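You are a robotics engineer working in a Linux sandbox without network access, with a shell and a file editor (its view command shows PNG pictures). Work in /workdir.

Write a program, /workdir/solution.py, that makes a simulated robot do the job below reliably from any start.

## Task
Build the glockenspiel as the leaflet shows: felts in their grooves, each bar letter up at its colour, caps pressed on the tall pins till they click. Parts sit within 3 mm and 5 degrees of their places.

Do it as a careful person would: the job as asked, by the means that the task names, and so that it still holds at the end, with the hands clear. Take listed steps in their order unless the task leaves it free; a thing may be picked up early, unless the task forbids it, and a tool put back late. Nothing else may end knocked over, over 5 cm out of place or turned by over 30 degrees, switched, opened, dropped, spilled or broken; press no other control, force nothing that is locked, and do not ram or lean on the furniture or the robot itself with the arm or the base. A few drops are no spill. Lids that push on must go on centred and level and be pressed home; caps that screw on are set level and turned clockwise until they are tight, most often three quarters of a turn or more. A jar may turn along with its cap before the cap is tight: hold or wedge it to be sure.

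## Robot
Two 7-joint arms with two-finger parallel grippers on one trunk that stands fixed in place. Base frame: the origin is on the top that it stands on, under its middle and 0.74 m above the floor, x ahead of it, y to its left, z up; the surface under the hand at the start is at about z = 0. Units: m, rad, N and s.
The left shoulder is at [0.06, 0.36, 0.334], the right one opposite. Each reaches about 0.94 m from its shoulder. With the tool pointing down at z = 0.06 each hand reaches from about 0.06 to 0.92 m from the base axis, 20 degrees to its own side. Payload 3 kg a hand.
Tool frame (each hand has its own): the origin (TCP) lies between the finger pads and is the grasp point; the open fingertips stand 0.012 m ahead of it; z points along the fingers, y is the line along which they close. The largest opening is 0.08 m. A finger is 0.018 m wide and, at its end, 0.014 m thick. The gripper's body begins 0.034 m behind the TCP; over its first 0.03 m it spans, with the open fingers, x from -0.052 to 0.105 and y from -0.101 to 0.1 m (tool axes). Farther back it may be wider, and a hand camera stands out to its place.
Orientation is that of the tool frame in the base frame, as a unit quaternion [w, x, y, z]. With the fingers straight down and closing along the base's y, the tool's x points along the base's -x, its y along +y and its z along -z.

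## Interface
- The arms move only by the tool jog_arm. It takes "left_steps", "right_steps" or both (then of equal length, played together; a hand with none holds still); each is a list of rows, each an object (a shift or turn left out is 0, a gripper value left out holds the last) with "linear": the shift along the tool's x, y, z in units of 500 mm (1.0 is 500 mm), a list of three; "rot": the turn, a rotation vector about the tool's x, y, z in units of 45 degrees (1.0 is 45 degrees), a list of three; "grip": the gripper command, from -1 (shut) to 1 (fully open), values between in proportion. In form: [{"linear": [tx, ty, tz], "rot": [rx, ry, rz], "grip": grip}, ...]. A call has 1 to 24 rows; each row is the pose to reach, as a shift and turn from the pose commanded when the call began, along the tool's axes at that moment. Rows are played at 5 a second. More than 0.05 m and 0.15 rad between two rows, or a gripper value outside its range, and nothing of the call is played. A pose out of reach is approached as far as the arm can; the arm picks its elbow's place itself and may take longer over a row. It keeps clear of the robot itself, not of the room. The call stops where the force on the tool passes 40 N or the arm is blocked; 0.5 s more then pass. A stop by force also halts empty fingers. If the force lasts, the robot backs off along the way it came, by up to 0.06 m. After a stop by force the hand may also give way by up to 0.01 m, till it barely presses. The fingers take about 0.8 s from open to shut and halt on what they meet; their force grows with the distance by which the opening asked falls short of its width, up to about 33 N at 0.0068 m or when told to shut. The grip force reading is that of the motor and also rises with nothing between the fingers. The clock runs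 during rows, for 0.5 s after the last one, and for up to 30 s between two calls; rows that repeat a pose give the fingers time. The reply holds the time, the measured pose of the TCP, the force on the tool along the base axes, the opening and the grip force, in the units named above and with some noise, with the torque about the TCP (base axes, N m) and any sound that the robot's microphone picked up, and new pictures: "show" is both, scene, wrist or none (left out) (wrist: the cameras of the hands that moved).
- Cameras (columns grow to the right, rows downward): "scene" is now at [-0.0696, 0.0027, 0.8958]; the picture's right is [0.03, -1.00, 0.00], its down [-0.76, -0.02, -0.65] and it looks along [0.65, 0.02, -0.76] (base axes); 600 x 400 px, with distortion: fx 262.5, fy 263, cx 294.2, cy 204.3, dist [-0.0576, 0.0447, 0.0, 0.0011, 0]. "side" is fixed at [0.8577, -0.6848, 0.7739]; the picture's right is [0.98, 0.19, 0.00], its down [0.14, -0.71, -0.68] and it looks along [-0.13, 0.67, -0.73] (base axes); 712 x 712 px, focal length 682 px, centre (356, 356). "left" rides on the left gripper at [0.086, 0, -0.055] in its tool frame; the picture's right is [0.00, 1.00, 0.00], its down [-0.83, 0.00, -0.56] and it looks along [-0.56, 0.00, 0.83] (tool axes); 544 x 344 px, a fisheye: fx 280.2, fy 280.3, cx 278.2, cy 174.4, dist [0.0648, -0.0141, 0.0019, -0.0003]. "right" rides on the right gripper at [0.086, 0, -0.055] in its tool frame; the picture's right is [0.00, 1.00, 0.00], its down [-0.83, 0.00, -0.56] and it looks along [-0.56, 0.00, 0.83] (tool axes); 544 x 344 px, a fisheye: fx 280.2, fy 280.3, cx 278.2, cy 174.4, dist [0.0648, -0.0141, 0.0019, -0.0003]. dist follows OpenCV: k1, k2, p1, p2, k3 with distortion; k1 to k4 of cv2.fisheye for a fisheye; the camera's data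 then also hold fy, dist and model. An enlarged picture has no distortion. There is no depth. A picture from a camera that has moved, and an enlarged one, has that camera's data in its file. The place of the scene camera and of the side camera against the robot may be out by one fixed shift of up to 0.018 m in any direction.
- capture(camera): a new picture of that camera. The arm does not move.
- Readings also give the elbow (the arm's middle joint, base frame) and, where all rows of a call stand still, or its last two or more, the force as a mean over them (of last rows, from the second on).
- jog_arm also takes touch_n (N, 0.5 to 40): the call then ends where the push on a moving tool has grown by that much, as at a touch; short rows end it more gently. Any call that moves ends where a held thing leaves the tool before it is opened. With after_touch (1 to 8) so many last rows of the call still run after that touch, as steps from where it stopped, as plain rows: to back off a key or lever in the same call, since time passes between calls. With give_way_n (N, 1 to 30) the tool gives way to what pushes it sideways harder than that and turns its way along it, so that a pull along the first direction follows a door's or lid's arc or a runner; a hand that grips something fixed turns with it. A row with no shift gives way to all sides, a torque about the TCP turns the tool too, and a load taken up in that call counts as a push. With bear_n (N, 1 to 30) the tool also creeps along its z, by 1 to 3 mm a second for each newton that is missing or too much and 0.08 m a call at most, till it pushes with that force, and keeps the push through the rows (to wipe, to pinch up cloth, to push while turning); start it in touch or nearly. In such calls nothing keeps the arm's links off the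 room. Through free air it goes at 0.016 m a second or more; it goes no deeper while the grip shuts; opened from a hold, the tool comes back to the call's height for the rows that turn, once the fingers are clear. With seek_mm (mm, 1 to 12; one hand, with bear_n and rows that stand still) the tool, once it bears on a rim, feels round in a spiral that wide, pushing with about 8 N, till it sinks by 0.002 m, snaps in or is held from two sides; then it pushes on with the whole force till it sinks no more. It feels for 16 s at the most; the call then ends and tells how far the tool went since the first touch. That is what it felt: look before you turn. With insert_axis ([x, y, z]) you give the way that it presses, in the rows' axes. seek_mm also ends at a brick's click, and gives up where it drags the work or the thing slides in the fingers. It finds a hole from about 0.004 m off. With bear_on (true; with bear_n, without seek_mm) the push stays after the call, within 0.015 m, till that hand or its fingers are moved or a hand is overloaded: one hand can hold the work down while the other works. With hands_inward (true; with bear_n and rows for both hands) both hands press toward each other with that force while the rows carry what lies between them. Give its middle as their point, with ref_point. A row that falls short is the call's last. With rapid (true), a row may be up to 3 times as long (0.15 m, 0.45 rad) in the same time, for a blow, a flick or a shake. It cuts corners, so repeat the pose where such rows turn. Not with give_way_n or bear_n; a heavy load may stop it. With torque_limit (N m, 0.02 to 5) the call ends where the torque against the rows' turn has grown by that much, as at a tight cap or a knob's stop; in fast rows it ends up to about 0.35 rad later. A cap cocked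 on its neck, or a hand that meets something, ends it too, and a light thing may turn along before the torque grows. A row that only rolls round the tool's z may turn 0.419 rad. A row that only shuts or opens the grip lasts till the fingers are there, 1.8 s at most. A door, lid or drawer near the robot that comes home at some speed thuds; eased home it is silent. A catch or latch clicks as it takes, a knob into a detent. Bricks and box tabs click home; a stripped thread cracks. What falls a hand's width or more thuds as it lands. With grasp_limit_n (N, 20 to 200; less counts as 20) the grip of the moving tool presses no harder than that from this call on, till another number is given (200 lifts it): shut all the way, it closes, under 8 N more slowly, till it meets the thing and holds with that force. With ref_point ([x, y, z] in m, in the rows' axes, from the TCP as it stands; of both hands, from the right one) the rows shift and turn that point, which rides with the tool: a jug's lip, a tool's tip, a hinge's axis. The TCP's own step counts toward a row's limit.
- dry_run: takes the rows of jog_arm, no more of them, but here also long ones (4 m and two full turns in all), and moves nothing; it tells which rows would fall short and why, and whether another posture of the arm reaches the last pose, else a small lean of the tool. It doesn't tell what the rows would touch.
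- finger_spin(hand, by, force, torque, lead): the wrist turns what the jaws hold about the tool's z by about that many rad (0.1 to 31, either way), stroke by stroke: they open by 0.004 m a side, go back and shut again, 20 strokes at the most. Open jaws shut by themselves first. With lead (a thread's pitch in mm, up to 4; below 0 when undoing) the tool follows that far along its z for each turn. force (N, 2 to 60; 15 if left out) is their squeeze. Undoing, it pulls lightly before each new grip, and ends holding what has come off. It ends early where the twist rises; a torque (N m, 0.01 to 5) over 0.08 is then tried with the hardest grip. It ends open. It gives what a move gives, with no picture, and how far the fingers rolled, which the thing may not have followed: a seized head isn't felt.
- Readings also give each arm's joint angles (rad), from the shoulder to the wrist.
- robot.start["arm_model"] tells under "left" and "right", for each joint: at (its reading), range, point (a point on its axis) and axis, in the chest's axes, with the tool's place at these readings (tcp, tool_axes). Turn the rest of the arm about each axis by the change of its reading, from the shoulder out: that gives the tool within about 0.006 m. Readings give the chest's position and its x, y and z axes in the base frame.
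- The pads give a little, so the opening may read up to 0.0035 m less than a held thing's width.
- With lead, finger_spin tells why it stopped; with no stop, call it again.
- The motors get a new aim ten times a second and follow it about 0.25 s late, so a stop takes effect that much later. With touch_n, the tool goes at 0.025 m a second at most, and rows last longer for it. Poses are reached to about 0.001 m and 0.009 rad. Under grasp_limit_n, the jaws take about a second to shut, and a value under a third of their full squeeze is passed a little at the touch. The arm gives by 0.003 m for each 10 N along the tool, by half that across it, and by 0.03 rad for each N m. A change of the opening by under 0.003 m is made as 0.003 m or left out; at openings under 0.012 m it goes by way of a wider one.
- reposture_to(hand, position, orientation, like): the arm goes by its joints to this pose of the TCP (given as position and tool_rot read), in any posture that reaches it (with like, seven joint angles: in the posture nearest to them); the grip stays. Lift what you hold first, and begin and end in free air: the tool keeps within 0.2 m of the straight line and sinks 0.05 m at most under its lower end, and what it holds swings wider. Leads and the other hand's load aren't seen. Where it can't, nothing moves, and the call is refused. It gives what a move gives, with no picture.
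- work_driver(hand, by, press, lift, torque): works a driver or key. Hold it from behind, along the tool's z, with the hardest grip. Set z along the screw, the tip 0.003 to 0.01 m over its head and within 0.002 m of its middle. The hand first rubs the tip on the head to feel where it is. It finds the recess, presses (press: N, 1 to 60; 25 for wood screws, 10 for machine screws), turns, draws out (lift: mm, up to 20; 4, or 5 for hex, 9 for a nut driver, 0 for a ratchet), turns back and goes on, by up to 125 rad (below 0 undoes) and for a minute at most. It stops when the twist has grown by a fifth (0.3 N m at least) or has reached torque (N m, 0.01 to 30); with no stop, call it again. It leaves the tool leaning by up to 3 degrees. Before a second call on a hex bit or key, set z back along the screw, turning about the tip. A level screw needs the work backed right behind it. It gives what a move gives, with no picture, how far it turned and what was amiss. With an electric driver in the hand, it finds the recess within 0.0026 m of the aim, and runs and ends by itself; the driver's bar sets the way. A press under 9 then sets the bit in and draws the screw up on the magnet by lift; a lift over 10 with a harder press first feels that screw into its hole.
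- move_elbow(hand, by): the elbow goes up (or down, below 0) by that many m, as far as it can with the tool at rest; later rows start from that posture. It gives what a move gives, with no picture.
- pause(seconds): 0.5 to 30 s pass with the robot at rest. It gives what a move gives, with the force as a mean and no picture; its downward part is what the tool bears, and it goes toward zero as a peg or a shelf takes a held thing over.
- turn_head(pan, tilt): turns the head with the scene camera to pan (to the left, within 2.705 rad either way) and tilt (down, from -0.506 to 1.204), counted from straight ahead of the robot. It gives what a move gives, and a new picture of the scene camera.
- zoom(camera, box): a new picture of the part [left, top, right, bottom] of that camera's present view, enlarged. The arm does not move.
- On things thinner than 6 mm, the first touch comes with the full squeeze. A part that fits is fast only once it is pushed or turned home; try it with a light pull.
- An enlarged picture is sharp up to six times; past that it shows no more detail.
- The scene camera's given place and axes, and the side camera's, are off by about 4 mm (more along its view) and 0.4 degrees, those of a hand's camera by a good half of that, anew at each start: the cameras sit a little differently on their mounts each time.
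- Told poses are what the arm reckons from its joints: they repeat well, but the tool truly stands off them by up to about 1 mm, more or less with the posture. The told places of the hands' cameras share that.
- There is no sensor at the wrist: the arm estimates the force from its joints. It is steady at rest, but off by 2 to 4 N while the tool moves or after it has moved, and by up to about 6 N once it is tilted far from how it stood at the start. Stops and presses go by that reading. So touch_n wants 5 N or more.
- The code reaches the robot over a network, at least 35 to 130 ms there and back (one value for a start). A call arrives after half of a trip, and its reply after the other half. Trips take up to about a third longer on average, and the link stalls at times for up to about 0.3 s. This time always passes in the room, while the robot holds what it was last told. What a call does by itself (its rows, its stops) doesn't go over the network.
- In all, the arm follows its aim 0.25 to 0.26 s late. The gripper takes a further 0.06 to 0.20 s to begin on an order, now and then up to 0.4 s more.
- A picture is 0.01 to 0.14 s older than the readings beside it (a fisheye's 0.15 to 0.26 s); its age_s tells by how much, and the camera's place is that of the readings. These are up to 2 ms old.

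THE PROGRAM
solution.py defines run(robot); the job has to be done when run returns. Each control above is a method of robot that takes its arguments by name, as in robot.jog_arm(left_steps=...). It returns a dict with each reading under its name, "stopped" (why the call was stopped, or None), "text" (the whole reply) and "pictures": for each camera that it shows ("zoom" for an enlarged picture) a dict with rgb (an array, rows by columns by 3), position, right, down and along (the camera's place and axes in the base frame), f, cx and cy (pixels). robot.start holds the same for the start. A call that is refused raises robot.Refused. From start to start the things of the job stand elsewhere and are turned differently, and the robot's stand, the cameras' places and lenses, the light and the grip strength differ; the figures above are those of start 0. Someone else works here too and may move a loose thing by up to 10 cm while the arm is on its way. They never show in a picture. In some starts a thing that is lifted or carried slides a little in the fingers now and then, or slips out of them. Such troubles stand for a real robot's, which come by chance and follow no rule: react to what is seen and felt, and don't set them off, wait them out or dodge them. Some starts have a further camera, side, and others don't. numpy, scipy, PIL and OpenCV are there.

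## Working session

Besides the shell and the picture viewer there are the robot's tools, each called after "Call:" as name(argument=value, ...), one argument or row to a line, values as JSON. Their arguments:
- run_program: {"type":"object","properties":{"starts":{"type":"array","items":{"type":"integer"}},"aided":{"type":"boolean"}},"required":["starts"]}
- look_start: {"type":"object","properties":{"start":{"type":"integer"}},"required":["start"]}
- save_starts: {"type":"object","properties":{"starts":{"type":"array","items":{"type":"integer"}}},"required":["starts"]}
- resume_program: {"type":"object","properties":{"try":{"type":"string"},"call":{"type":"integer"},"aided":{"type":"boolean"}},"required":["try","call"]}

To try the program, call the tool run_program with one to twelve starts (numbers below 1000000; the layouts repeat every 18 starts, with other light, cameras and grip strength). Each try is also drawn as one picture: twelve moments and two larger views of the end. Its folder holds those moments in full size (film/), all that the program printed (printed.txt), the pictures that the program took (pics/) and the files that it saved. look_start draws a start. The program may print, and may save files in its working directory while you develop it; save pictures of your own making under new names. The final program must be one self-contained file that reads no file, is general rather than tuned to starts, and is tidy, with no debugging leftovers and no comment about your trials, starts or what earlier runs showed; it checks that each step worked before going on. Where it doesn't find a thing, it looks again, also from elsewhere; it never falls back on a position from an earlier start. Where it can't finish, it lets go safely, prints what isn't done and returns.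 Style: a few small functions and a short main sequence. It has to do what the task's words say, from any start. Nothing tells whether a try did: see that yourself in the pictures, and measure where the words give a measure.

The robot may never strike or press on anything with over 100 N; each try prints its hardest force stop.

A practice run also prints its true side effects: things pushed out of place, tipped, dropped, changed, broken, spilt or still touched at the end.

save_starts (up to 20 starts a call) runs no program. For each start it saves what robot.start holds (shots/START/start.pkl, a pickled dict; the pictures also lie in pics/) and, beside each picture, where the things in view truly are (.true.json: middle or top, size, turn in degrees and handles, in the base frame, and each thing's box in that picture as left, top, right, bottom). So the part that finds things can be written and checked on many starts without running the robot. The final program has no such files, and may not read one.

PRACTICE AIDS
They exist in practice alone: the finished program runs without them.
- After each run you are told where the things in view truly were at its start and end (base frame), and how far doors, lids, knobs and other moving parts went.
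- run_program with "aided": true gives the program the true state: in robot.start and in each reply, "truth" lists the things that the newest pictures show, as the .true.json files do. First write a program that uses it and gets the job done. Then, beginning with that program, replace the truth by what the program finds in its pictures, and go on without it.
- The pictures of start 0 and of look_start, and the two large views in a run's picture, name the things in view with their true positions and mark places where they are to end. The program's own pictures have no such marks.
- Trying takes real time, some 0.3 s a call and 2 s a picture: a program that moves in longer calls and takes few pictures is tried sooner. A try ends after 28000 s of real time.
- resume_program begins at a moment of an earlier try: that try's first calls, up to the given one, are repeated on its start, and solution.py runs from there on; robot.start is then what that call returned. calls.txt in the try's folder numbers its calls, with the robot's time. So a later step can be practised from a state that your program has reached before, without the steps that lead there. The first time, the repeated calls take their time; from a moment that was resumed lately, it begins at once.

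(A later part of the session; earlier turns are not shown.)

```bash
cd /workdir && cat p2_find.py
```

```text
# ---------------------------------------------------------------- spotting things in a wide view

def chroma(log):
    return np.float32(log - log.mean(axis=-1, keepdims=True))


def grid(size, pixel):
    ticks = np.arange(-(size / 2 // pixel), size / 2 // pixel + 1) * pixel
    return np.meshgrid(ticks, ticks, indexing="ij")


def best_matches(image, model, yaws, points, count):
    """Where a model, turned by any of the yaws, correlates best with a map: (pose, score) pairs."""
    middle = ((len(model) - 1) / 2,) * 2
    image, model = np.float32(np.atleast_3d(image)), np.float32(np.atleast_3d(model))
    scores = np.array([
        sum(cv2.filter2D(image[..., k], -1, cv2.warpAffine(model[..., k], turn, model.shape[:2]), borderType=0)
            for k in range(model.shape[2]))
        for turn in (cv2.getRotationMatrix2D(middle, float(yaw), 1) for yaw in yaws)])
    best = scores.max(axis=0)
    peaks = np.argwhere(best == cv2.dilate(best, np.ones((9, 9))))
    peaks = peaks[np.argsort(-best[tuple(peaks.T)])[:count]]
    return [(pose_at(points[r, c], yaws[scores[:, r, c].argmax()]), best[r, c]) for r, c in peaks]


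def contrast_model(inside, outside):
    return inside / inside.sum() - outside / outside.sum()


def spot_frame(view):
    """The frame's rough pose: the best match of its wood, its dots and the blue round it."""
    log, seen, points = view.from_above(pose_at((0.6, 0, -TABLE_TOP)), (0.7, 0.9), 0.002)
    x, y = grid(0.42, 0.002)
    model = np.zeros(x.shape + (3,)) + BLUE
    model[within(FRAME, np.dstack([x, y]))] = WOOD
    for colour, at in zip(COLOURS, NOTE_Y):
        model[np.hypot(x, y - at) < DOT_RADIUS] = colour
    inside = within(FRAME, np.dstack([x, y]), 0.025)
    model, image = chroma(np.log(model)), chroma(log)
    model = (model - model[inside].mean(axis=0)) * inside[..., None]
    image = (image - image[seen].mean(axis=0)) * seen[..., None]
    return best_matches(image, model, range(-60, 61, 3), points, 1)[0][0]


def work_map(view, frame, height, pixel, margin=-0.004):
    """The table round the frame from above, at a height over the tray, and where it is seen."""
    log, seen, points = view.from_above(frame @ pose_at((0, 0, TRAY_TOP + height)), (0.56, 1.04), pixel)
    eye, rays = place(inv(frame), view.camera[:3, 3]), place(inv(frame), points)
    on_table = eye + (rays - eye) * (eye[2] - TABLE_TOP) / (eye[2] - rays[..., 2:])
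    return log, seen & within(TABLE, on_table, margin), points


def fixtures():
    """The tray, its rails and brackets, and the frame with its grooves and pins, as (pose, size) of their tops."""
    tops = [((np.mean(TRAY[:2]), 0, TRAY_TOP), np.diff(TRAY)[::2], 0), ((0, 0, 0), np.diff(FRAME)[::2], 0)]
    for a, b in product((-1, 1), repeat=2):
        tops.append(((0.008, a * RACK_Y + b * RAIL_Y, TRAY_TOP + RAIL_HEIGHT), (0.21, 0.008), 0))
        tops.append(((a * 0.0615, b * 0.156, TRAY_TOP + BRACKET_HEIGHT), (0.035, 0.035), 0))
    for side, height in ((-1, TALL_PIN), (1, SHORT_PIN)):
        tops.append(((side * GROOVE_X, 0, GROOVE_WALL + 0.0015), (0.017, 0.298), side * GROOVE_SLANT))
        tops += [((side * x, y, height), (0.006, 0.006), 0) for x, y in zip(PIN_X, NOTE_Y)]
    return [(pose_at(middle, yaw), np.r_[size, 0]) for middle, size, yaw in tops]


FIXTURES = fixtures()


def ground(arm, points, loose=()):
    """The height of what stands under the points: the table, a fixture, a fitted part or one of the loose ones."""
    local = place(inv(arm.frame), points)
    heights = np.full(local.shape[:-1], TABLE_TOP)
    for pose, size in (*FIXTURES, *((part.seat, part.size) for part in arm.fitted), *loose):
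        x, y, _ = np.moveaxis(np.abs((local - pose[:3, 3]) @ pose[:3, :3]) - size / 2, -1, 0)
        heights = np.where((x < 0.001) & (y < 0.001), np.maximum(heights, pose[2, 3] + size[2] / 2), heights)
    return arm.frame[2, 3] + heights


def along_ray(view, pose, height):
    """The pose, slid along the camera's line of sight to a height."""
    ray = pose[:3, 3] - view.camera[:3, 3]
    return pose_at(ray * (height - pose[2, 3]) / ray[2]) @ pose


def onto_frame(view, frame, pose, rise):
    """The pose as it would be at this rise over the frame if it is seen against the frame."""
    lifted = along_ray(view, pose, frame[2, 3] + rise)
    return lifted if within(FRAME, place(inv(frame), lifted[:3, 3])) else pose


def spot_felts(view, frame):
    """Poses of long red strips, each with how clearly it shows."""
    log, seen, points = work_map(view, frame, FELT[2] / 2, 0.002)
    redness = np.clip(log @ (1, -2, 1), 0.1, 0.6) * seen
    x, y = np.abs(grid(0.34, 0.002))
    inside = (x < FELT[0] / 2) & (y < FELT[1] / 2)
    model = contrast_model(inside, (x < FELT[0] / 2 + 0.02) & (y < 0.018) & ~inside)
    for pose, match in best_matches(redness, model, np.arange(0, 180, 2), points, 12):
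        if match > 0.25:
            pose, score, _ = fit([view], felt_outline, onto_frame(view, frame, pose, FELT[2] / 2),
                                 (0.01, 0.005, 0.001, 0, 0, 2), (0.015, 0.01, 0.005, 0.003, 0.002))
            mark([view], 'felt', pose, score); say('  match', float(match))  #D
            if score > 0.35:
                yield pose, score


def spot_bars(view, frame, note):
    """Poses of grey strips that may be this note's bar, either side up, each with how well it fits."""
    log, seen, points = work_map(view, frame, RAIL_HEIGHT + BARS[note][2] / 2, 0.002)
    greyness = np.clip(1.8 - np.abs(log @ (1, 0, -1) - 0.11) / 0.15, 0, 1) * seen
    x, y = np.abs(grid(0.22, 0.002))
    inside = (x < BARS[note][0] / 2) & (y < BARS[note][1] / 2)
    around = (x < BARS[note][0] / 2 + 0.02) & (y < BARS[note][1] / 2 + 0.008) & ~inside
    model = contrast_model(inside & (np.hypot(x, y) > STICKER_RADIUS), around)
    starts = [pose @ pose_at(roll=roll) for pose, match in best_matches(greyness, model, np.arange(0, 180, 5), points, 20)
              for roll in (0, 180) if match > 0.15]
    return fit_bars(view, frame, note, starts)


def spot_stickers(view, frame, note):
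    """The same from the sticker's hue, for a bar that lies on other grey things."""
    log, seen, points = work_map(view, frame, RAIL_HEIGHT + BARS[note][2] / 2, 0.002)
    hue = hue_step(COLOURS[note], STEEL)
    alike = np.clip(1 - norm(chroma(log - np.log(STEEL)) - hue, axis=-1) / norm(hue), 0, 1) * seen
    radius = np.hypot(*grid(0.04, 0.002))
    model = contrast_model(radius < STICKER_RADIUS, (radius > 0.012) & (radius < 0.018))
    return fit_bars(view, frame, note, [pose @ pose_at(yaw=yaw) for pose, _ in best_matches(alike, model, [0], points, 6)
                                        for yaw in range(0, 180, 10)])


def fit_bars(view, frame, note, starts):
    found = []
    for start in starts:
        bar, score, _ = fit([view], bar_outline(note), onto_frame(view, frame, start, BAR_TOP),
                            (0.01, 0.004, 0.004, 0, 0, 3), (0.01, 0.006, 0.003, 0.002))
        score *= face_match(view, bar, note)
        if score > 0.2:
            mark([view], f'bar{note}', bar, score)  #D
            found.append((bar, score))
    return found


def face_match(view, bar, note):
    """From 0 to 1: how well the middle of a bar shows the hue of a note's sticker, or none if it is the underside."""
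    side = np.sign(place(inv(bar), view.camera[:3, 3])[2])
    log, _, _ = view.from_above(bar @ pose_at((0, 0, side * BARS[note][2] / 2)), (0.04, 0.04), 0.001)
    x, y = grid(0.04, 0.001)
    radius = np.hypot(x, y)
    step = chroma(log[radius < 0.008].mean(axis=0) - log[(radius > 0.012) & (abs(y) < 0.008)].mean(axis=0))
    hue = hue_step(COLOURS[note], STEEL)
    if side < 0:
        return 0.8 * np.clip(1.5 - norm(step) / 0.08, 0, 1)
    return max(0, step @ hue / norm(hue) / max(norm(step), 0.08))


def fit_fallen(views, wide, guess, part):
    """The pose and score of a strip that may lean and lie on any side, from its rough pose in a wide view."""
    def fitted(start, reaches):
        pose, score, _ = fit(views, part.fallen_outline, start, (0.006, 0.005, 0.005, 15, 4, 3), reaches)
        return pose, score

    def best(fits, count):
        return sorted(fits, key=lambda pair: -pair[1])[:count]

    ends = [[along_ray(wide, guess @ pose_at((side * part.size[0] / 2, 0, 0)), guess[2, 3] + rise)[:3, 3]
             for rise in np.arange(-0.036, 0.05, 0.012)] for side in (-1, 1)]
    starts = [pose_at((a + b) / 2, heading(b - a), np.degrees(np.arcsin((a - b)[2] / norm(a - b))), roll)
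              for a, b in product(*ends) if abs(a[2] - b[2]) < 0.35 * part.size[0] for roll in (0, 50, -50)]
    rough = best([fitted(start, (0.006, 0.004, 0.002)) for start in starts], 6)
    return best([fitted(pose @ pose_at(roll=roll), (0.004, 0.003, 0.002, 0.001))
                 for pose, _ in rough for roll in range(0, part.symmetry, 45)], 48)


def darkness(log, most=np.inf):
    """How much darker than all round it each place of a 1 mm map is. Strips and shadows don't count."""
    light = cv2.GaussianBlur(log.max(axis=-1), (0, 0), 1)
    x, y = grid(0.046, 0.001)
    strokes = [np.uint8((np.abs(x * np.sin(turn) - y * np.cos(turn)) < 0.0007) & (np.hypot(x, y) < 0.0225))
               for turn in np.arange(8) * np.pi / 8]
    around = np.min([cv2.morphologyEx(light, cv2.MORPH_CLOSE, stroke) for stroke in strokes], axis=0)
    return cv2.GaussianBlur(np.minimum(around - light, most), (0, 0), 3.5)


def over_tall_pin(frame, pose, margin):
    x, y, _ = place(inv(frame), pose[:3, 3])
    return np.hypot(x + PIN_X, y - NOTE_Y).min() < margin


def spot_caps(view, frame):
    """Places of small dark things that are not on the pins, each with how clearly it shows."""
    log, seen, points = work_map(view, frame, CAP_RADIUS / 2, 0.001, margin=0.02)
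    light = cv2.GaussianBlur(log.max(axis=-1), (0, 0), 2.5)
    dark = np.minimum(darkness(log), np.percentile(light[seen], 75) - light - 0.45) * seen
    found = []
    for pose, match in best_matches(dark, np.ones((1, 1)), [0], points, 50):
        pose = onto_frame(view, frame, pose, BAR_TOP + CAP_RADIUS)
        if match > 0.3 and within(TABLE, place(inv(frame), pose[:3, 3]), 0.01) and not over_tall_pin(frame, pose, 0.011):
            found.append((pose, match))
            mark([view], 'cap', pose, match) if match > 0.5 else 0  #D
    return found


def pinpoint(arm, views, guess):
    """The point near the guess that is a dark spot in all the views and at a cap's height over the ground."""
    best = []
    for level in arm.frame[2, 3] + np.array([TABLE_TOP, TRAY_TOP, 0, BAR_TOP - 0.002]):
        maps = [view.from_above(pose_at((*guess[:2, 3], level + 0.0075)), (0.09, 0.09), 0.001) for view in views]
        points = maps[0][2]
        rests = cv2.dilate(np.uint8(np.abs(level - ground(arm, points)) < 0.003), np.ones((7, 7)))
        dark = np.min([darkness(log, 0.6) * seen for log, seen, _ in maps], axis=0) * rests
        dark -= 8 * norm(points - guess[:3, 3], axis=-1)
        best.append((dark.max(), points.reshape(-1, 3)[dark.argmax()]))
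    say('  pinpoint', round(max(b[0] for b in best), 2))  #D
    return max(best, key=lambda pair: pair[0])[1]


def lies(cap):
    return abs(cap[2, 2]) < 0.7


def fit_cap(views, point):
    """The pose and score of the cap near a point. Only its height tells which end of a standing one is up."""
    def fitted(start, reaches):
        spread = (0.0005, 0.004, 0.004, 20, 2, 0) if lies(start) else (0.004, 0.004, 0.002, 2, 2, 0)
        cap = fit(views, cap_outline, start, spread, reaches)[0]
        score = np.mean([fit([view], cap_outline, cap, (0.0004,) * 3 + (2, 2, 0), reaches[-2:])[1] for view in views])
        return cap, score - (0 if lies(cap) else 100 * max(0, abs(cap[2, 3] - point[2] - 0.0006) - 0.0006))

    fits = [fitted(pose_at(point + (x, y, 0), yaw, pitch), (0.004, 0.003, 0.002, 0.001, 0.0005))
            for x, y in ((0, 0), (0.005, 0), (-0.005, 0), (0, 0.005), (0, -0.005))
            for yaw, pitch in ((0, 0), (0, 90), (45, 90), (90, 90), (135, 90))]
    fits += [fitted(cap @ pose_at(roll=180), (0.002, 0.002, 0.001, 0.0005)) for cap, _ in fits]
    cap, score = max(fits, key=lambda pair: pair[1])
    say('  axis', round(heading(cap[:3, 2])), round(cap[2, 2], 2), 'next', round(max([0] + [s for p, s in fits if p[:3, 2] @ cap[:3, 2] < 0.7]), 2))  #D
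    return cap, score


def clutter(views, frame, middle):
    """The points round a pose, a little above it, near which all the views show sharp edges."""
    busy = True
    for view in views:
        log, seen, points = view.from_above(raised(middle, 0.005), (0.08, 0.08), 0.0005)
        sharp = norm(np.dstack(np.gradient(cv2.GaussianBlur(log, (0, 0), 1.2), axis=(0, 1))), axis=2) > 0.17
        busy &= (cv2.dilate(np.uint8(sharp), np.ones((9, 9))) > 0) | ~seen
    beside = norm(points - middle[:3, 3], axis=-1) > 0.013
    return points[busy & beside & within(TABLE, place(inv(frame), points), -0.006)]
```

```bash
cd /workdir && sed -n 1,330p p3_job.py
```

```text
# ---------------------------------------------------------------- looking for things

def measure_frame(arm, frame):
    """Looks at the frame from several sides to learn its exact pose and how the camera sits. False if it isn't there."""
    views = []
    for x, y, z, yaw, pitch in ((0, 0, 0.13, 0, 25), (0, -0.03, 0.09, -90, 0), (0, 0.03, 0.09, 90, 0),
                                (0.02, -0.08, 0.09, 0, 0), (0.02, 0.08, 0.09, 0, 0)):
        arm.travel(arm.leaned(frame @ pose_at((x, y * arm.side, z), yaw * arm.side, pitch)))
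        views.append(arm.look(NEAR_BOX))
    frame, score, change = fit(views, frame_outline, frame, (0.005, 0.005, 0.0005, 0, 0, 2),
                               (0.005, 0.005, 0.003, 0.002, 0.001, 0.0006), (0.003,) * 3 + (0.4,) * 3)
    mark(views, 'frame', frame, score); say('mount', fd(change))  #D
    if score > 0.4:
        arm.frame, arm.mount = frame, nudged(arm.mount, change)
    return score > 0.4


def find_frame(arm):
    for x, y in ((0.58, 0.04), (0.66, 0.15), (0.52, -0.05)):
        arm.travel(pose_at((x, y * arm.side, 0.28), pitch=12), opening=0.08)
        view = arm.look()
        frame, score, _ = fit([view], frame_outline, spot_frame(view), (0.01, 0.01, 0, 0, 0, 3), (0.008, 0.006, 0.004, 0.002))
        mark([view], 'frame', frame, score)  #D
        if score > 0.28 and measure_frame(arm, frame):
            return
    raise Stuck("the frame was not found")


def follow_frame(arm):
    """Takes another look at the frame, in case the tray has been shifted."""
    arm.travel(arm.leaned(arm.frame @ pose_at((0, 0, 0.13), pitch=25)), opening=0.08)
    view, covered = arm.look(NEAR_BOX), sum(isinstance(part, Bar) for part in arm.fitted)
    frame, score, _ = fit([view], lambda eye: frame_outline(eye, covered), arm.frame,
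                          (0.003, 0.003, 0, 0, 0, 1), (0.005, 0.003, 0.002, 0.001, 0.0006))
    mark([view], 'frame', frame, score); say('  frame shift', fd(difference(arm.frame, frame)))  #D
    if score > 0.3 and not is_near(frame, arm.frame, (0.0007, 0.0007, 1, 1, 1, 0.3)):
        arm.frame, arm.other.frame = frame, arm.other.frame @ inv(arm.frame) @ frame


def locate(arm, part, lost_at):
    """Looks for a part from one viewpoint after another, first at likely spots only. Returns the arm and the pose."""
    viewpoints = [(eye, x, y * eye.side) for x, y in (part.viewpoint, (-0.04, 0.25), (0.1, 0.3), (0.05, 0.05))
                  for eye in (arm, arm.other)]
    if lost_at is not None:
        x, y, _ = place(inv(arm.frame), lost_at[:3, 3])
        viewpoints.insert(0, (arm if arm.overreach(lost_at) < OVERREACH else arm.other, max(x - 0.02, -0.04), y))
    for least, (eye, x, y) in product((0.45, 0), viewpoints):
        eye.travel(eye.leaned(eye.frame @ pose_at((x, y, 0.22), pitch=8)), opening=0.08)
        view = eye.look()
        spots = sorted(part.spot(eye, view), key=lambda spot: -spot[1])
        for guess in [pose for pose, rank in spots if rank > least and eye.overreach(pose) < OVERREACH][:3]:
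            pose = part.measure(eye, guess, view)
            if pose is not None:
                return eye, pose
    raise Stuck(f"{part.name} was not found")


def lengthwise(pose):
    """The pose of a long thing, turned end for end if its x points to the right or back to the robot."""
    return pose if pose[0, 0] + pose[1, 0] > 0 else pose @ pose_at(yaw=180)


def is_near(pose, seat, limits):
    """Whether a long thing is off its seat by less than the limits (m, degrees) on all six counts."""
    change = difference(seat, pose if pose[:3, 0] @ seat[:3, 0] > 0 else pose @ pose_at(yaw=180))
    return np.all(np.abs(np.r_[change[:3], np.degrees(change[3:])]) < limits)


def in_line(pose, other):
    """Whether two long things lie along the same line."""
    x, y, z = np.abs(place(inv(other), pose[:3, 3]))
    return x < 0.05 and y < 0.007 and z < 0.012 and abs(pose[:3, 0] @ other[:3, 0]) > 0.998


# ---------------------------------------------------------------- handling things

def needed_lift(arm, hand, width, opening, loose=(), floor=-1):
    """How far the hand has to be raised to keep its fingers and its body off the ground."""
    out = np.linspace(width / 2, opening / 2 + FINGER_THICKNESS + 0.001, 7)
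    fingers = [(y, -FINGERTIP - 0.0008) for y in out] + [(out[-1] + 0.004, 0), (out[-1] + 0.009, 0.01), (out[-1] + 0.014, 0.02)]
    fingers = [(x, side * y, z) for x in np.linspace(-0.01, 0.01, 5) for y, z in fingers for side in (-1, 1)]
    body = [(x, y, PALM - 0.001) for x in np.linspace(-0.025, 0.025, 8) for y in np.linspace(-0.103, 0.103, 27)]
    camera = [(x, y, PALM + 0.011) for x in np.linspace(-0.105, 0.052, 19) for y in np.linspace(-0.03, 0.03, 7)]
    points = place(hand, fingers + body + camera)
    return max(0, np.max(np.maximum(ground(arm, points, loose), floor) - points[:, 2]))


def grasp(arm, hand, narrowest, widest, slack=0.004):
    """Comes in to the pose, feeling for anything in the way, and shuts the fingers on something of this width."""
    arm.failed_grasps.append(hand)
    if not arm.go(hand, step=0.005, rest=1, touch_n=7):
        if difference(hand, arm.pose)[2] > slack:
            arm.go(arm.pose @ pose_at((0, 0, 0.02)))
            raise Missed("the fingers met something on their way")
        arm.go(arm.pose @ pose_at((0, 0, 0.001)))
    arm.squeeze(narrowest, widest)
    arm.failed_grasps = [failed for failed in arm.failed_grasps if norm((failed - hand)[:2, 3]) > 0.04]


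def put_back(arm, height=TRAVEL_HEIGHT + 0.02):
    """Sets down what the hand holds at the place that was chosen for it, feeling for the ground."""
    arm.travel(raised(arm.way_back, height + (arm.frame - arm.way_back)[2, 3]), rest=0, height=height)
    arm.go(arm.way_back, step=0.004, rest=1, touch_n=6)
    arm.grip(max(arm.opening + 0.012, 0.028))


def hand_over(giver, part, held, roll):
    """Passes a strip that is held the wrong side up to the other hand, which then holds it upright."""
    taker, hold = giver.other, part.other_hold(held)
    meeting = pose_at((0.03, 0, 0.15))
    giver.travel(giver.frame @ meeting @ pose_at(roll=-giver.side * roll / 2) @ inv(held), height=0.15)
    hand = taker.frame @ meeting @ pose_at(roll=giver.side * roll / 2) @ hold
    taker.parked = False
    taker.go(hand @ pose_at((0, 0, 0.12)), hand @ pose_at((0, 0, 0.04)), opening=part.size[1] + 0.018, rest=1)
    grasp(taker, hand, part.size[1], part.size[1])
    taker.way_back = part.rest_for(taker, inv(hold))
    giver.grip(giver.opening + 0.018)
    giver.go(giver.pose @ pose_at((0, 0, 0.12)))
    taker.squeeze(part.size[1], part.size[1])


# ---------------------------------------------------------------- the parts

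class Part:
    """A part can spot itself in a wide view, measure its pose from close by, tell whether it is
    home, and make one move toward home, which returns the pose where it should lie afterwards."""

    def __init__(self, name, seat):
        self.name, self.seat, self.false_spots, self.neighbours = name, seat, [], {}

    def doubts(self, pose):
        """How often it was looked for at about this place in vain."""
        return sum(norm((pose - false)[:3, 3]) < 0.012 for false in self.false_spots)


class Strip(Part):
    """What felts and bars have in common: however they lie or lean, they can be measured and taken."""

    def is_new(self, arm, pose):
        return not any(in_line(pose, arm.frame @ part.seat) for part in arm.fitted if type(part) is type(self))

    def is_buried(self, arm, pose):
        axis = place(pose, np.linspace(-0.5, 0.5, 9)[:, None] * self.size * (1, 0, 0))
        return np.median(ground(arm, axis) - axis[:, 2]) > 0.002

    def spot(self, arm, view):
        found = []
        ranked = [(lengthwise(pose), score * 0.5 ** self.doubts(pose)) for pose, score in self.candidates(arm, view)]
        for pose, rank in sorted(ranked, key=lambda spot: -spot[1]):
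            if self.is_new(arm, pose) and not any(in_line(pose, other) for other, _ in found):
                found.append((pose, rank))
        return found

    def look_across(self, arm, guess):
        views, middle = [], arm.middle_yaw(guess)
        for turn in (90 * arm.side, -90 * arm.side):
            yaw = middle + np.clip(wrap(angles(guess)[0] - middle, 180) + turn, 10 - WRIST_TURN, WRIST_TURN - 10)
            arm.travel(arm.leaned(pose_at(guess[:3, 3], yaw) @ pose_at((-0.03, 0, 0.1))), opening=0.08)
            views.append(arm.look(self.box))
        return views

    def measure_fallen(self, arm, views, wide, guess):
        fits = [(pose, score * self.likeness(views, pose)) for pose, score in fit_fallen(views, wide, guess, self)
                if self.is_new(arm, pose) and not self.is_buried(arm, pose)]
        pose, score = max(fits, key=lambda pair: pair[1], default=(guess, 0))
        mark(views, 'f' + self.tag, pose, score)  #D
        if score > 0.5 and self.is_itself(views, pose):
            return lengthwise(pose)
        self.false_spots.append(guess)

    def in_the_way(self, arm, strip):
        return [(inv(arm.frame) @ pose, size) for pose, size in self.neighbours.values() if not in_line(pose, strip)]

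    def off_hold(self, along):
        """How far a place along the strip is from the nearest one by which it can be fitted."""
        return np.abs(along - np.array(self.holds)).min()

    def plan_grasp(self, arm, strip, loose):
        """The cost, hand's pose and opening of the grasp that gets the best grip and touches nothing else."""
        (yaw, pitch, roll), plans = angles(strip), []
        section = np.array(list(product((0,), (-0.5, 0.5), (-0.5, 0.5)))) * self.size
        wanted = FINGERTIP - self.hold_height + self.size[2] / 2 - 0.0005
        holds = {*self.holds, *np.negative(self.holds), *np.linspace(-1, 1, 14) * (self.size[0] / 2 - 0.013)}
        for along, turn, lean in product(holds, (0, 180), {0, round(wrap(roll, 90)), -5, 5, -12, 12}):
            middle = pose_at(place(strip, (along, 0, 0)), yaw, pitch, np.clip(lean, -18, 18)) @ pose_at(yaw=turn)
            if not arm.can_turn_to(middle):
                continue
            middle = arm.leaned(middle)
            corners = section @ strip[:3, :3].T @ middle[:3, :3]
            _, width, height = np.ptp(corners, axis=0)
            lowest_touch = min(corners[np.argmax(corners @ (0, side, 0.5)), 2] for side in (-1, 1))
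            depth = min(height / 2 - 0.0003, 0.008) if abs(wrap(roll, self.symmetry)) > 8 else FINGERTIP - self.hold_height
            hand = middle @ pose_at((0, 0, FINGERTIP - depth))
            forward = along * np.cos(np.radians(turn))
            awkward = (2 * (self.off_hold(forward) > 0.001) + abs(forward - self.holds[0]) / 0.04 + turn / 90
                       + abs(wrap(lean - roll, 90)) / 10 + max(0, arm.overreach(hand) - OVERREACH) / 0.01)
            for margin in (0.016, 0.007):
                lift = max(0, needed_lift(arm, hand, width, width + margin, loose) - 0.001)
                overlap = depth + lowest_touch - lift
                cost = max(0, wanted - overlap) / 0.001 + 20 * (overlap < 0.0025) + 10 * arm.failures(hand) - margin / 0.01
                plans.append((cost + awkward, raised(hand, lift), width + margin))
                plans[-1] += ((turn, round(along * 1000), lean, round(float(lift) * 1000, 1), round(float(overlap) * 1000, 1), margin),)  #D
        say('  plan', *[(round(float(c), 2), fmt(h), k) for c, h, o, k in sorted(plans, key=lambda plan: plan[0])[:1]])  #D
        return min(plans, key=lambda plan: plan[0])[:3]

    def nudge(self, arm, strip, loose):
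        """Pushes a strip that has no room beside it along its length or, if it is blocked, swings its end out."""
        level, plans = pose_at(strip[:3, 3], *angles(strip)[:2]), []
        for way, distance in product((-1, 1), (0.035, 0.055, 0.075)):
            then = self.plan_grasp(arm, level @ pose_at((way * distance, 0, 0)) @ inv(level) @ strip, loose)[0]
            for turn, aside in product(range(0, 360, 90), (0, -0.007, 0.007)):
                ends = [place(level, (way * (at - self.size[0] / 2), aside, FINGERTIP - 0.0005)) for at in (-0.024, distance - 0.012)]
                path = [arm.leaned(pose_at(at, angles(level)[0] + turn)) for at in np.linspace(*ends, 4)]
                lift = max(needed_lift(arm, hand, 0, 0, loose) for hand in path)
                cost = (then + distance / 0.02 + lift / 0.0005 + abs(aside) / 0.007 + 10 * arm.failures(path[0])
                        + max(0, arm.overreach(path[0]) - OVERREACH) / 0.01)
                if arm.can_turn_to(path[0]):
                    plans.append((cost, raised(path[0], lift), raised(path[-1], lift)))
        cost, start, end = min(plans, key=lambda plan: plan[0])
        say('  nudge', float(cost), start, end)  #D
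        arm.travel(raised(start, 0.035), opening=0, rest=1)
        if not arm.go(start, step=0.005, touch_n=7):
            arm.failed_grasps.append(start)
        elif not arm.go(end, step=0.005, touch_n=7):
            arm.failed_grasps.append(start)
            along = (end - start)[:3, 3] / norm((end - start)[:3, 3])
            outward = level[:3, 1] * np.sign(level[:3, 1] @ (start - arm.frame)[:3, 3])
            arm.go(pose_at(0.002 * along + 0.025 * outward) @ arm.pose, step=0.005, touch_n=10)
        arm.go(raised(arm.pose, 0.02))
        raise Missed("there was no room for the fingers, so it was pushed along")

    def rest_for(self, arm, held, lean=0):
        """The hand's pose that sets the held strip down at a free place, on this arm's side only if it belongs there."""
        free = arm.free_place if self.seat[1, 3] * arm.side > 0 else pose_at(FREE_PLACE, 90)
        rest = arm.frame @ raised(free, self.size[2] / 2 - 0.002)
        hands = [arm.leaned(rest @ pose_at(yaw=turn, roll=lean) @ inv(held)) for turn in (0, 180)]
        return hands[0] if arm.can_turn_to(hands[0]) else hands[1]

    def move(self, arm, strip):
        """Fits a strip that comes up squarely, turns over one that is the wrong side up, sets down any other."""
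        loose = self.in_the_way(arm, strip)
        cost, hand, opening = self.plan_grasp(arm, strip, loose)
        if cost > 12:
            self.nudge(arm, strip, loose)
        arm.travel(raised(hand, 0.035), opening=opening, rest=1)
        grasp(arm, hand, min(self.size), norm(self.size[1:]))
        seen = inv(hand) @ strip
        yaw, pitch, seen_roll = angles(seen)
        rolls = [roll for roll in (0, 90, 180, -90) if abs(self.size[1 + roll % 180 // 90] - 0.0018 - arm.opening) < 0.0018]
        roll = wrap(min(rolls, key=lambda roll: abs(wrap(roll - seen_roll)), default=seen_roll), self.symmetry)
        held = pose_at(seen[:3, 3] * (1, 0, 1), yaw, pitch)
        say('  held', seen, 'w', arm.opening, 'roll', float(roll))  #D
        self.note_place(arm, strip)
        arm.way_back = self.rest_for(arm, held, np.clip(-roll, -20, 20) if abs(roll) < 0.4 * self.symmetry else 0)
        if rolls and abs(wrap(seen_roll, 90)) < 10 and abs(pitch) < 4 and self.off_hold(-held[0, 3]) < 0.005:
            if abs(roll) == self.symmetry / 2:
                hand_over(arm, self, lengthwise(held), abs(roll))
            elif roll == 0 and arm.overreach(arm.frame @ self.seat) < OVERREACH and self.fit_in(arm, held):
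                return arm.frame @ self.seat


class Felt(Strip):
    size, symmetry, viewpoint, box = FELT, 180, (0.06, 0.02), None
    holds, hold_height, fallen_outline = (-0.072, -0.036, -0.108, 0), 0.012, staticmethod(fallen_felt_outline)
    tag = 'felt'  #D

    def __init__(self, side):
        super().__init__("the near felt" if side < 0 else "the far felt",
                         pose_at((side * GROOVE_X, 0, FELT[2] / 2), 90 + side * GROOVE_SLANT))

    def candidates(self, arm, view):
        """The felt that is nearest to the frame is in the way of the other, so it comes first."""
        felts = list(spot_felts(view, arm.frame))
        self.neighbours = dict(enumerate((felt, FELT) for felt, score in felts if score > 0.85 and felt[2, 3] < arm.frame[2, 3] - 0.015))
        return [(felt, min(score, 0.7) - norm((felt - arm.frame)[:2, 3])) for felt, score in felts]

    def likeness(self, views, felt):
        return 1

    def is_itself(self, views, felt):
        return True

    def measure(self, arm, guess, wide=None):
        views = self.look_across(arm, guess)
        felt, score, _ = fit(views, felt_outline, pose_at(guess[:3, 3], angles(guess)[0]),
                             (0.005, 0.005, 0.005, 0, 2, 2), (0.008, 0.005, 0.003, 0.002, 0.001))
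        mark(views, 'felt', felt, score)  #D
        if score > 0.72 or score > 0.55 and self.is_home(arm, felt):
            return felt
        return self.measure_fallen(arm, views, wide or views[0], guess)

    def is_home(self, arm, felt):
        say('  off seat', fd(difference(arm.frame @ self.seat, lengthwise(felt))))  #D
        return is_near(felt, arm.frame @ self.seat, (0.003, 0.0015, 0.0025, 5, 0.7, 0.7))

    def note_place(self, arm, felt):
        pass

    def other_hold(self, held):
        return pose_at((-self.holds[0], 0, self.hold_height), yaw=180)

    def in_hand(self, arm, guess):
        view = arm.look(NEAR_BOX)
        felt, score, _ = fit([view], held_felt_outline, view.hand @ guess,
                             (0, 0.0003, 0.0007, 0, 0.5, 0.3), (0.006, 0.004, 0.002, 0.001, 0.0006))
        mark([view], 'felt', felt, score); say('  in hand', inv(view.hand) @ felt)  #D
        if score < 0.5 or not is_near(felt, view.hand @ guess, (0.008, 0.001, 0.004, 1, 1.5, 1)):
            raise Missed("it does not lie in the fingers as it should")
        return inv(view.hand) @ felt

    def tuck(self, arm, seat, held):
        """Dips one lower edge into the groove, slides it into the groove's corner and rolls it upright."""
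        foot = pose_at((0, 0, -FELT[2] / 2))
        above, dipped, *path = (seat @ foot @ pose_at(np.array(mm) / 1000, roll=roll) @ inv(held @ foot) for *mm, roll in (
            (2.2, 2.2, 14, 8), (2.2, 2.2, 2.8, 8), (-2.2, -2.0, 2.8, 8), (-1.5, -1.0, 0.5, 3), (0, 0, -1, 0)))
        arm.go(raised(seat @ inv(held), 0.02), above, dipped, step=0.004, rest=1, touch_n=7)
        if arm.pose[2, 3] < dipped[2, 3] + 0.0045:
            arm.go(*path, step=0.0015, rest=2)
        say('  depth', 1000 * (arm.pose[2, 3] - path[-1][2, 3]))  #D
        return arm.pose[2, 3] < path[-1][2, 3] + 0.0035

    def fit_in(self, arm, held):
        seat, held = arm.frame @ self.seat @ pose_at(yaw=90 + 90 * arm.side), lengthwise(held)
        arm.travel(raised(seat @ inv(held), 0.042))
        held = self.in_hand(arm, held)
        if not self.tuck(arm, seat, held):
            return False
        arm.go(seat @ inv(held))
```

```bash
cd /workdir && sed -n 330,640p p3_job.py
```

```text
        arm.go(seat @ inv(held))
        arm.grip(0.018)
        return True


class Bar(Strip):
    symmetry, viewpoint, box = 360, (-0.01, RACK_Y), NEAR_BOX
    holds, hold_height = (0, -0.01, 0.01, -0.02, 0.02), 0.0093

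    def __init__(self, note):
        super().__init__(f"bar {NOTES[note]}", pose_at((0, NOTE_Y[note], FELT[2] + BARS[note][2] / 2)))
        self.note, self.size = note, BARS[note]
        self.outline, self.fallen_outline = bar_outline(note), bar_outline(note, fallen=True)
        self.tag = f'bar{note}'  #D

    def candidates(self, arm, view):
        self.neighbours.update({note: (bar, BARS[note]) for note in range(self.note + 1, self.note // 4 * 4 + 4)
                                for bar, score in spot_bars(view, arm.frame, note) if score > 0.7 and bar[2, 2] > 0})
        return [(bar, score * 0.8 ** any(in_line(bar, other) for other, _ in self.neighbours.values()))
                for bar, score in spot_bars(view, arm.frame, self.note) + spot_stickers(view, arm.frame, self.note)]

    def likeness(self, views, bar):
        broadside = max(views, key=lambda view: abs(place(inv(bar), view.camera[:3, 3])[2]))
        return face_match(broadside, bar, self.note)

    def is_itself(self, views, bar):
        """Whether no other note's length, holes and colour fit this bar better."""
        scores = []
        for rival in map(Bar, range(8)):
            pose, score, _ = fit(views, rival.fallen_outline, bar, (0.005, 0.002, 0.002, 2, 2, 1), (0.006, 0.004, 0.002, 0.001))
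            scores.append(score * rival.likeness(views, pose))
        say('  rivals', np.round(scores, 2))  #D
        return scores[self.note] > 0.95 * max(scores)

    def measure(self, arm, guess, wide=None):
        """Looks along the bar and makes sure by its holes, length and colour that it is this one."""
        level = pose_at(guess[:3, 3], angles(lengthwise(guess))[0])
        hand = raised(level, self.hold_height + 0.055)
        arm.travel(arm.leaned(hand if arm.can_turn_to(hand) else hand @ pose_at(yaw=180)), opening=0.04)
        view = arm.look(NEAR_BOX)
        fits = []
        for note, roll in product(range(8), (0, 180)):
            bar, score, _ = fit([view], bar_outline(note), level @ pose_at(roll=roll),
                                (0.005, 0.005, 0.004, 1, 1, 2), (0.008, 0.005, 0.003, 0.001, 0.0006))
            fits.append((score * face_match(view, bar, note), note, bar))
        score, _, bar = max((entry for entry in fits if entry[1] == self.note), key=lambda entry: entry[0])
        best = max(entry[0] for entry in fits)
        mark([view], self.tag, bar, score); say('  scores', np.round([f[0] for f in fits[::2]], 2), np.round([f[0] for f in fits[1::2]], 2))  #D
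        if self.is_new(arm, bar) and (score > max(0.62, 0.93 * best) or score > 0.4 and self.is_home(arm, bar)):
            return bar
        if best < 0.7:
            return self.measure_fallen(arm, self.look_across(arm, level), wide or view, level)
        self.false_spots.append(guess)

    def is_home(self, arm, bar):
        say('  off seat', fd(difference(arm.frame @ self.seat, lengthwise(bar))))  #D
        return is_near(bar, arm.frame @ self.seat, (0.002, 0.002, 0.003, 4, 2.5, 3))

    def note_place(self, arm, bar):
        """The place on the rails where a bar lay properly is free from now on."""
        slot = pose_at((place(inv(arm.frame), bar[:3, 3])[0], RACK_Y * arm.side, TRAY_TOP + RAIL_HEIGHT), 90)
        if is_near(bar, arm.frame @ slot, (0.01, 0.001, 0.007, 5, 5, 5)):
            arm.free_place = slot

    def other_hold(self, held):
        return pose_at((-held[0, 3] + (0.024 if held[0, 3] > 0.004 else -0.024), 0, self.hold_height - 0.001))

    def in_hand(self, arm, guess):
        view = arm.look(NEAR_BOX)
        bar, score, _ = fit([view], self.outline, view.hand @ guess, (0.004, 0.0005, 0.002, 1, 2, 1), (0.005, 0.003, 0.001, 0.0006))
        mark([view], self.tag, bar, score); say('  in hand', inv(view.hand) @ bar)  #D
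        if score < 0.5:
            raise Missed("it does not lie in the fingers as it should")
        return inv(view.hand) @ bar

    def fit_in(self, arm, held):
        """Lowers the bar over its pins until the fingertips are just above its neighbour."""
        seat = arm.frame @ self.seat
        for _ in range(3):
            arm.travel(raised(seat @ inv(held), 0.028))
            held = self.in_hand(arm, held)
            above = raised(seat @ inv(held), 0.024)
            low = raised(above, seat[2, 3] + self.size[2] / 2 + FINGERTIP + 0.0005 - above[2, 3])
            arm.go(above, above, low, step=0.003, rest=1, touch_n=6)
            if arm.pose[2, 3] < low[2, 3] + 0.002:
                arm.grip(0.03)
                return True
        return False


def bench(arm):
    """The place between the emptied rails where this arm stands caps up, turned to keep the wrist off the leaflet."""
    return arm.frame @ pose_at((0, RACK_Y * arm.side, TRAY_TOP), -60 * arm.side)


def foot_of(arm, cap):
    """The level pose under a cap, with x toward its closed end if it lies on its side."""
    if lies(cap):
        return pose_at(cap[:3, 3] - (0, 0, CAP_RADIUS), heading(cap[:3, 2]))
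    return pose_at(cap[:3, 3] - (0, 0, CAP_HEIGHT / 2), angles(bench(arm))[0])


def plan_cap_grasp(arm, views, cap):
    """The hand's pose and opening that take the cap most squarely and touch nothing else."""
    foot, plans = foot_of(arm, cap), []
    others = clutter(views, arm.frame, foot)
    for turn in range(0, 360, 15):
        sin, cos = np.abs([np.sin(np.radians(turn)), np.cos(np.radians(turn))])
        opening = 0.007 + (2 * CAP_RADIUS * cos + CAP_HEIGHT * sin if lies(cap) else 2 * CAP_RADIUS)
        for shift in (0, -0.003, 0.003, -0.006, 0.006):
            hand = arm.leaned(foot @ pose_at(yaw=turn) @ pose_at((shift, 0, 0.013 if lies(cap) else 0.0175)))
            if arm.can_turn_to(hand) and arm.can_turn_to(bench(arm) @ inv(foot) @ hand):
                lift = needed_lift(arm, hand, 2 * CAP_RADIUS, opening, floor=foot[2, 3])
                x, y, _ = np.abs(place(inv(hand), others)).T
                touched = np.sum((x < FINGER_WIDTH / 2) & (np.abs(y - (opening + FINGER_THICKNESS) / 2) < FINGER_THICKNESS / 2))
                cost = (lift / 0.001 + touched / 60 + abs(shift) / 0.004 + abs(angles(hand)[0]) / 200 + 4 * arm.failures(hand)
                        + lies(cap) * (abs(wrap(turn, 90)) / 10 + sin / 2))
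                plans.append((cost, raised(hand, lift), opening))
                plans[-1] += ((turn, shift, round(lift * 1000, 1), int(touched)),)  #D
    say('  plan', *[(round(float(c), 2), fmt(h), k) for c, h, o, k in sorted(plans, key=lambda plan: plan[0])[:1]])  #D
    return min(plans, key=lambda plan: plan[0])[1:3]


class Cap(Part):
    size, viewpoint = np.array([2 * CAP_RADIUS, 2 * CAP_RADIUS, CAP_HEIGHT]), (0.07, 0.3)

    def __init__(self, note):
        super().__init__(f"the cap of {NOTES[note]}", pose_at((-PIN_X[note], NOTE_Y[note], CAP_SEAT)))
        self.views, self.pushes = None, 0

    def spot(self, arm, view):
        """Any loose cap will do. One at the bench is in the way, so it comes first."""
        for pose, match in spot_caps(view, arm.frame):
            doubts = self.doubts(pose) + arm.failures_near(pose) / 2
            on_frame = within(FRAME, place(inv(arm.frame), pose[:3, 3]), 0.02)
            yield pose, (norm((pose - bench(arm))[:3, 3]) < 0.035) + match * 0.4 ** on_frame * 0.7 ** doubts

    def is_on_pin(self, arm, cap):
        return norm((cap - arm.frame @ self.seat)[:2, 3]) < 0.003

    def look_closely(self, arm, guess, twist):
        """Takes two views of a place, from the side that is turned away from the frame and the tray's edge."""
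        local = place(inv(arm.frame), guess[:3, 3])
        in_the_open = self.is_on_pin(arm, guess) or within(TRAY, local, -0.02) and not within(FRAME, local, 0.04)
        toward = twist + (0 if in_the_open else np.clip(wrap(heading(-local) * arm.side + 90) - 90, -140, 0))
        first, second = (arm.leaned(pose_at(guess[:3, 3] + (0, 0, 0.06), (toward + turn) * arm.side)) for turn in (35, -35))
        arm.travel(first, opening=0.04)
        self.views = [arm.look(CAP_BOX)]
        arm.go(second, rest=3)
        self.views.append(arm.look(CAP_BOX))
        return [view.brightness() for view in self.views]

    def measure(self, arm, guess, wide=None):
        """Measures the cap near the guess, from other sides if the first views leave a doubt."""
        for twist in (0, 30, 60):
            grey = self.look_closely(arm, guess, twist)
            if self.is_on_pin(arm, guess):
                cap, score, _ = fit(grey, cap_outline, guess, (0.001, 0.001, 0.004, 2, 2, 0), (0.005, 0.003, 0.002, 0.001))
                mark(self.views, 'cap', cap, score)  #D
                if score > 0.45:
                    return cap
                continue
            cap, score = fit_cap(grey, pinpoint(arm, self.views, guess))
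            mark(self.views, 'cap', cap, score); say('  local', np.round(place(inv(arm.frame), cap[:3, 3]) * 1000, 1))  #D
            if score < 0.45 or over_tall_pin(arm.frame, cap, 0.005):
                break
            if score > 0.6 - twist / 1000:
                return cap
        self.false_spots.append(guess)

    def is_home(self, arm, cap):
        """It has to be seen at its seat, and to have clicked or to go no deeper under the hardest push."""
        say('  cap off', np.round(1000 * place(inv(arm.frame @ self.seat), cap[:3, 3]), 1)) if self.is_on_pin(arm, cap) else 0  #D
        off = (cap - arm.frame @ self.seat)[:3, 3]
        return norm(off) < 0.002 and (arm.heard_click or self.pushes > 1 and off[2] < 0)

    def tip(self, arm, cap):
        """Gives a cap at the bench most of a quarter turn, closed end upward, and lets it settle."""
        hand = foot_of(arm, cap) @ pose_at((0.0045, 0, 0.0157), pitch=45)
        arm.way_back = bench(arm) @ pose_at((0, 0, 0.0172), pitch=-30)
        arm.go(raised(hand, 0.04), raised(hand, 0.015), opening=0.022, rest=1)
        grasp(arm, hand, 2 * CAP_RADIUS, 2 * CAP_RADIUS)
        arm.go(raised(hand, 0.012), raised(arm.way_back, 0.01), step=0.01)
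        arm.go(arm.way_back, step=0.003, rest=1, touch_n=6)
        arm.grip(0.022)

    def shove(self, arm, cap):
        """Pushes a lying cap along its axis toward the bench, with an edge of the fingertips. Returns where it should be."""
        foot = foot_of(arm, cap)
        foot = foot @ pose_at(yaw=180 * (place(inv(foot), bench(arm)[:3, 3])[0] < 0))
        edge = pose_at(pitch=30) @ pose_at((-FINGER_WIDTH / 2, 0, FINGERTIP), yaw=180 * (not arm.can_turn_to(foot)))
        start, end = (foot @ pose_at((x, 0, 0.0115)) @ edge for x in (-0.012, 0.032))
        arm.failed_grasps.append(foot)
        arm.travel(raised(start, 0.015 + needed_lift(arm, start, 0, 0)), opening=0, rest=1)
        if not arm.go(start, step=0.004, rest=1, touch_n=7):
            arm.go(raised(arm.pose, 0.001))
        arm.go(end, step=0.004, touch_n=9)
        return arm.pose @ inv(edge) @ pose_at((0.01, 0, -0.0045))

    def in_hand(self, arm, guess):
        view = arm.look(NEAR_BOX)
        cap, score, _ = fit([view.brightness()], cap_outline, view.hand @ guess, (0.002, 0.0003, 0.001, 0, 3, 0), (0.004, 0.002, 0.001, 0.0005))
        mark([view], 'cap', cap, score); say('  in hand', inv(view.hand) @ cap, guess)  #D
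        return inv(view.hand) @ cap if score > 0.42 else None

    def press(self, arm, held):
        """Sets the held cap on its pin and presses it home. False if it didn't go on."""
        arm.heard_click, self.pushes = False, 0
        over = raised(arm.frame @ self.seat, TALL_PIN + CAP_HEIGHT / 2 - CAP_SEAT)
        arm.travel(raised(over @ inv(held), 0.006))
        held = self.in_hand(arm, held)
        if held is None:
            return False
        width, arm.load = arm.load, 0
        arm.go(raised(over @ inv(held), 0.004), raised(over @ inv(held), -0.006), step=0.002, rest=1, touch_n=6)
        say('  depth', 1000 * place(inv(over), (arm.pose @ held)[:3, 3]))  #D
        arm.play([arm.pose] * 10, bear_n=30, seek_mm=3)
        say('  depth', 1000 * place(inv(over), (arm.pose @ held)[:3, 3]))  #D
        if arm.heard_click or (arm.pose @ held)[2, 3] < over[2, 3] - 0.005:
            return True
        arm.load = width
        return False

    def push_home(self, arm, cap):
        """Pushes on a cap that sits on its pin, with the shut fingertips."""
        top = pose_at(cap[:3, 3] + (0, 0, CAP_HEIGHT / 2 + FINGERTIP))
        arm.travel(raised(top, 0.006), opening=0)
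        arm.go(raised(top, -0.025), step=0.0015, touch_n=37)
        self.pushes += 1

    def move(self, arm, cap):
        """Presses a standing cap on; tips one that lies ready at the bench; brings any other there."""
        foot, at_bench = foot_of(arm, cap), raised(bench(arm), CAP_RADIUS)
        if self.is_on_pin(arm, cap):
            self.push_home(arm, cap)
            return arm.frame @ self.seat
        if cap[2, 2] < 0.7 and norm((cap - at_bench)[:3, 3]) < 0.02 and abs(angles(inv(at_bench) @ foot)[0]) < 20:
            self.tip(arm, cap)
            return at_bench
        if lies(cap) and arm.failures_near(cap) % 2:
            return self.shove(arm, cap)
        hand, opening = plan_cap_grasp(arm, self.views, cap)
        arm.way_back = raised(bench(arm) @ inv(foot) @ hand, 0.0005)
        arm.go(raised(hand, 0.05), raised(hand, 0.022), opening=opening, rest=1)
        grasp(arm, hand, 2 * CAP_RADIUS, opening - 0.0065, slack=0.006)
        squarely = cap[2, 2] > 0.7 and hand[2, 2] > 0.9999 and norm((hand - cap)[:2, 3]) < 0.001
        if squarely and self.press(arm, pose_at((0, 0, cap[2, 3] - hand[2, 3]))):
            arm.grip(0.02)
            return arm.frame @ self.seat
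        way = place(inv(arm.frame), np.linspace(arm.pose[:3, 3], at_bench[:3, 3]))
        put_back(arm, TRAVEL_HEIGHT if within(FRAME, way, 0.05).any() else 0.014)
        return at_bench


# ---------------------------------------------------------------- the job

def empty_hands(arm):
    """Sets down whatever is still held. Returns the hand's pose where it was let go, if there was anything."""
    if arm.load and arm.other.load:
        arm.other.grip(arm.other.opening + 0.018)
        arm.other.go(arm.other.pose @ pose_at((0, 0, 0.12)))
    for holder in (arm, arm.other):
        if holder.load:
            put_back(holder)
            return holder.pose


def install(owner, part, rounds=20):
    """Finds, measures and moves a part until it is seen to be home."""
    arm, expected, lost_at = owner, None, None
    say('=====', part.name)  #D
    for count in range(1, rounds + 1):
        try:
            if arm.load or arm.other.load:
                lost_at = empty_hands(arm)
            if count % 7 == 0:
                follow_frame(owner)
            pose = None if expected is None else part.measure(arm, expected)
            if pose is None:
                arm, pose = locate(owner, part, lost_at)
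            if part.is_home(arm, pose):
                return arm.fitted.append(part)
            expected, lost_at = part.move(arm, pose), None
        except Missed as miss:
            print(f"{part.name}: {miss}; looking again")
            say('MISSED', miss)  #D
            arm = owner.other if owner.parked else owner
            seat, lost_at = arm.frame @ part.seat, arm.pose
            expected = seat if norm((seat - lost_at)[:2, 3]) < 0.008 and not arm.load else None
    raise Stuck(f"{part.name} could not be fitted")


def run(robot):
    left, right = Arm(robot, "left"), Arm(robot, "right")
    left.other, right.other, left.fitted = right, left, right.fitted
    steps = [(right, Felt(side)) for side in (-1, 1)]
    steps += [(right if note < 4 else left, Bar(note)) for note in range(8)]
    steps += [(right if note < 4 else left, Cap(note)) for note in reversed(range(8))]
    try:
        find_frame(left)
        find_frame(right)
        while steps:
            install(*steps[0])
            steps.pop(0)
    except (Stuck, Missed) as trouble:
        print(f"Stopped: {trouble}. Not done: {', '.join(part.name for _, part in steps)}.")
        with suppress(Missed):
            empty_hands(right)
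    for arm in (left, right):
        arm.load = 0
        arm.park()
```

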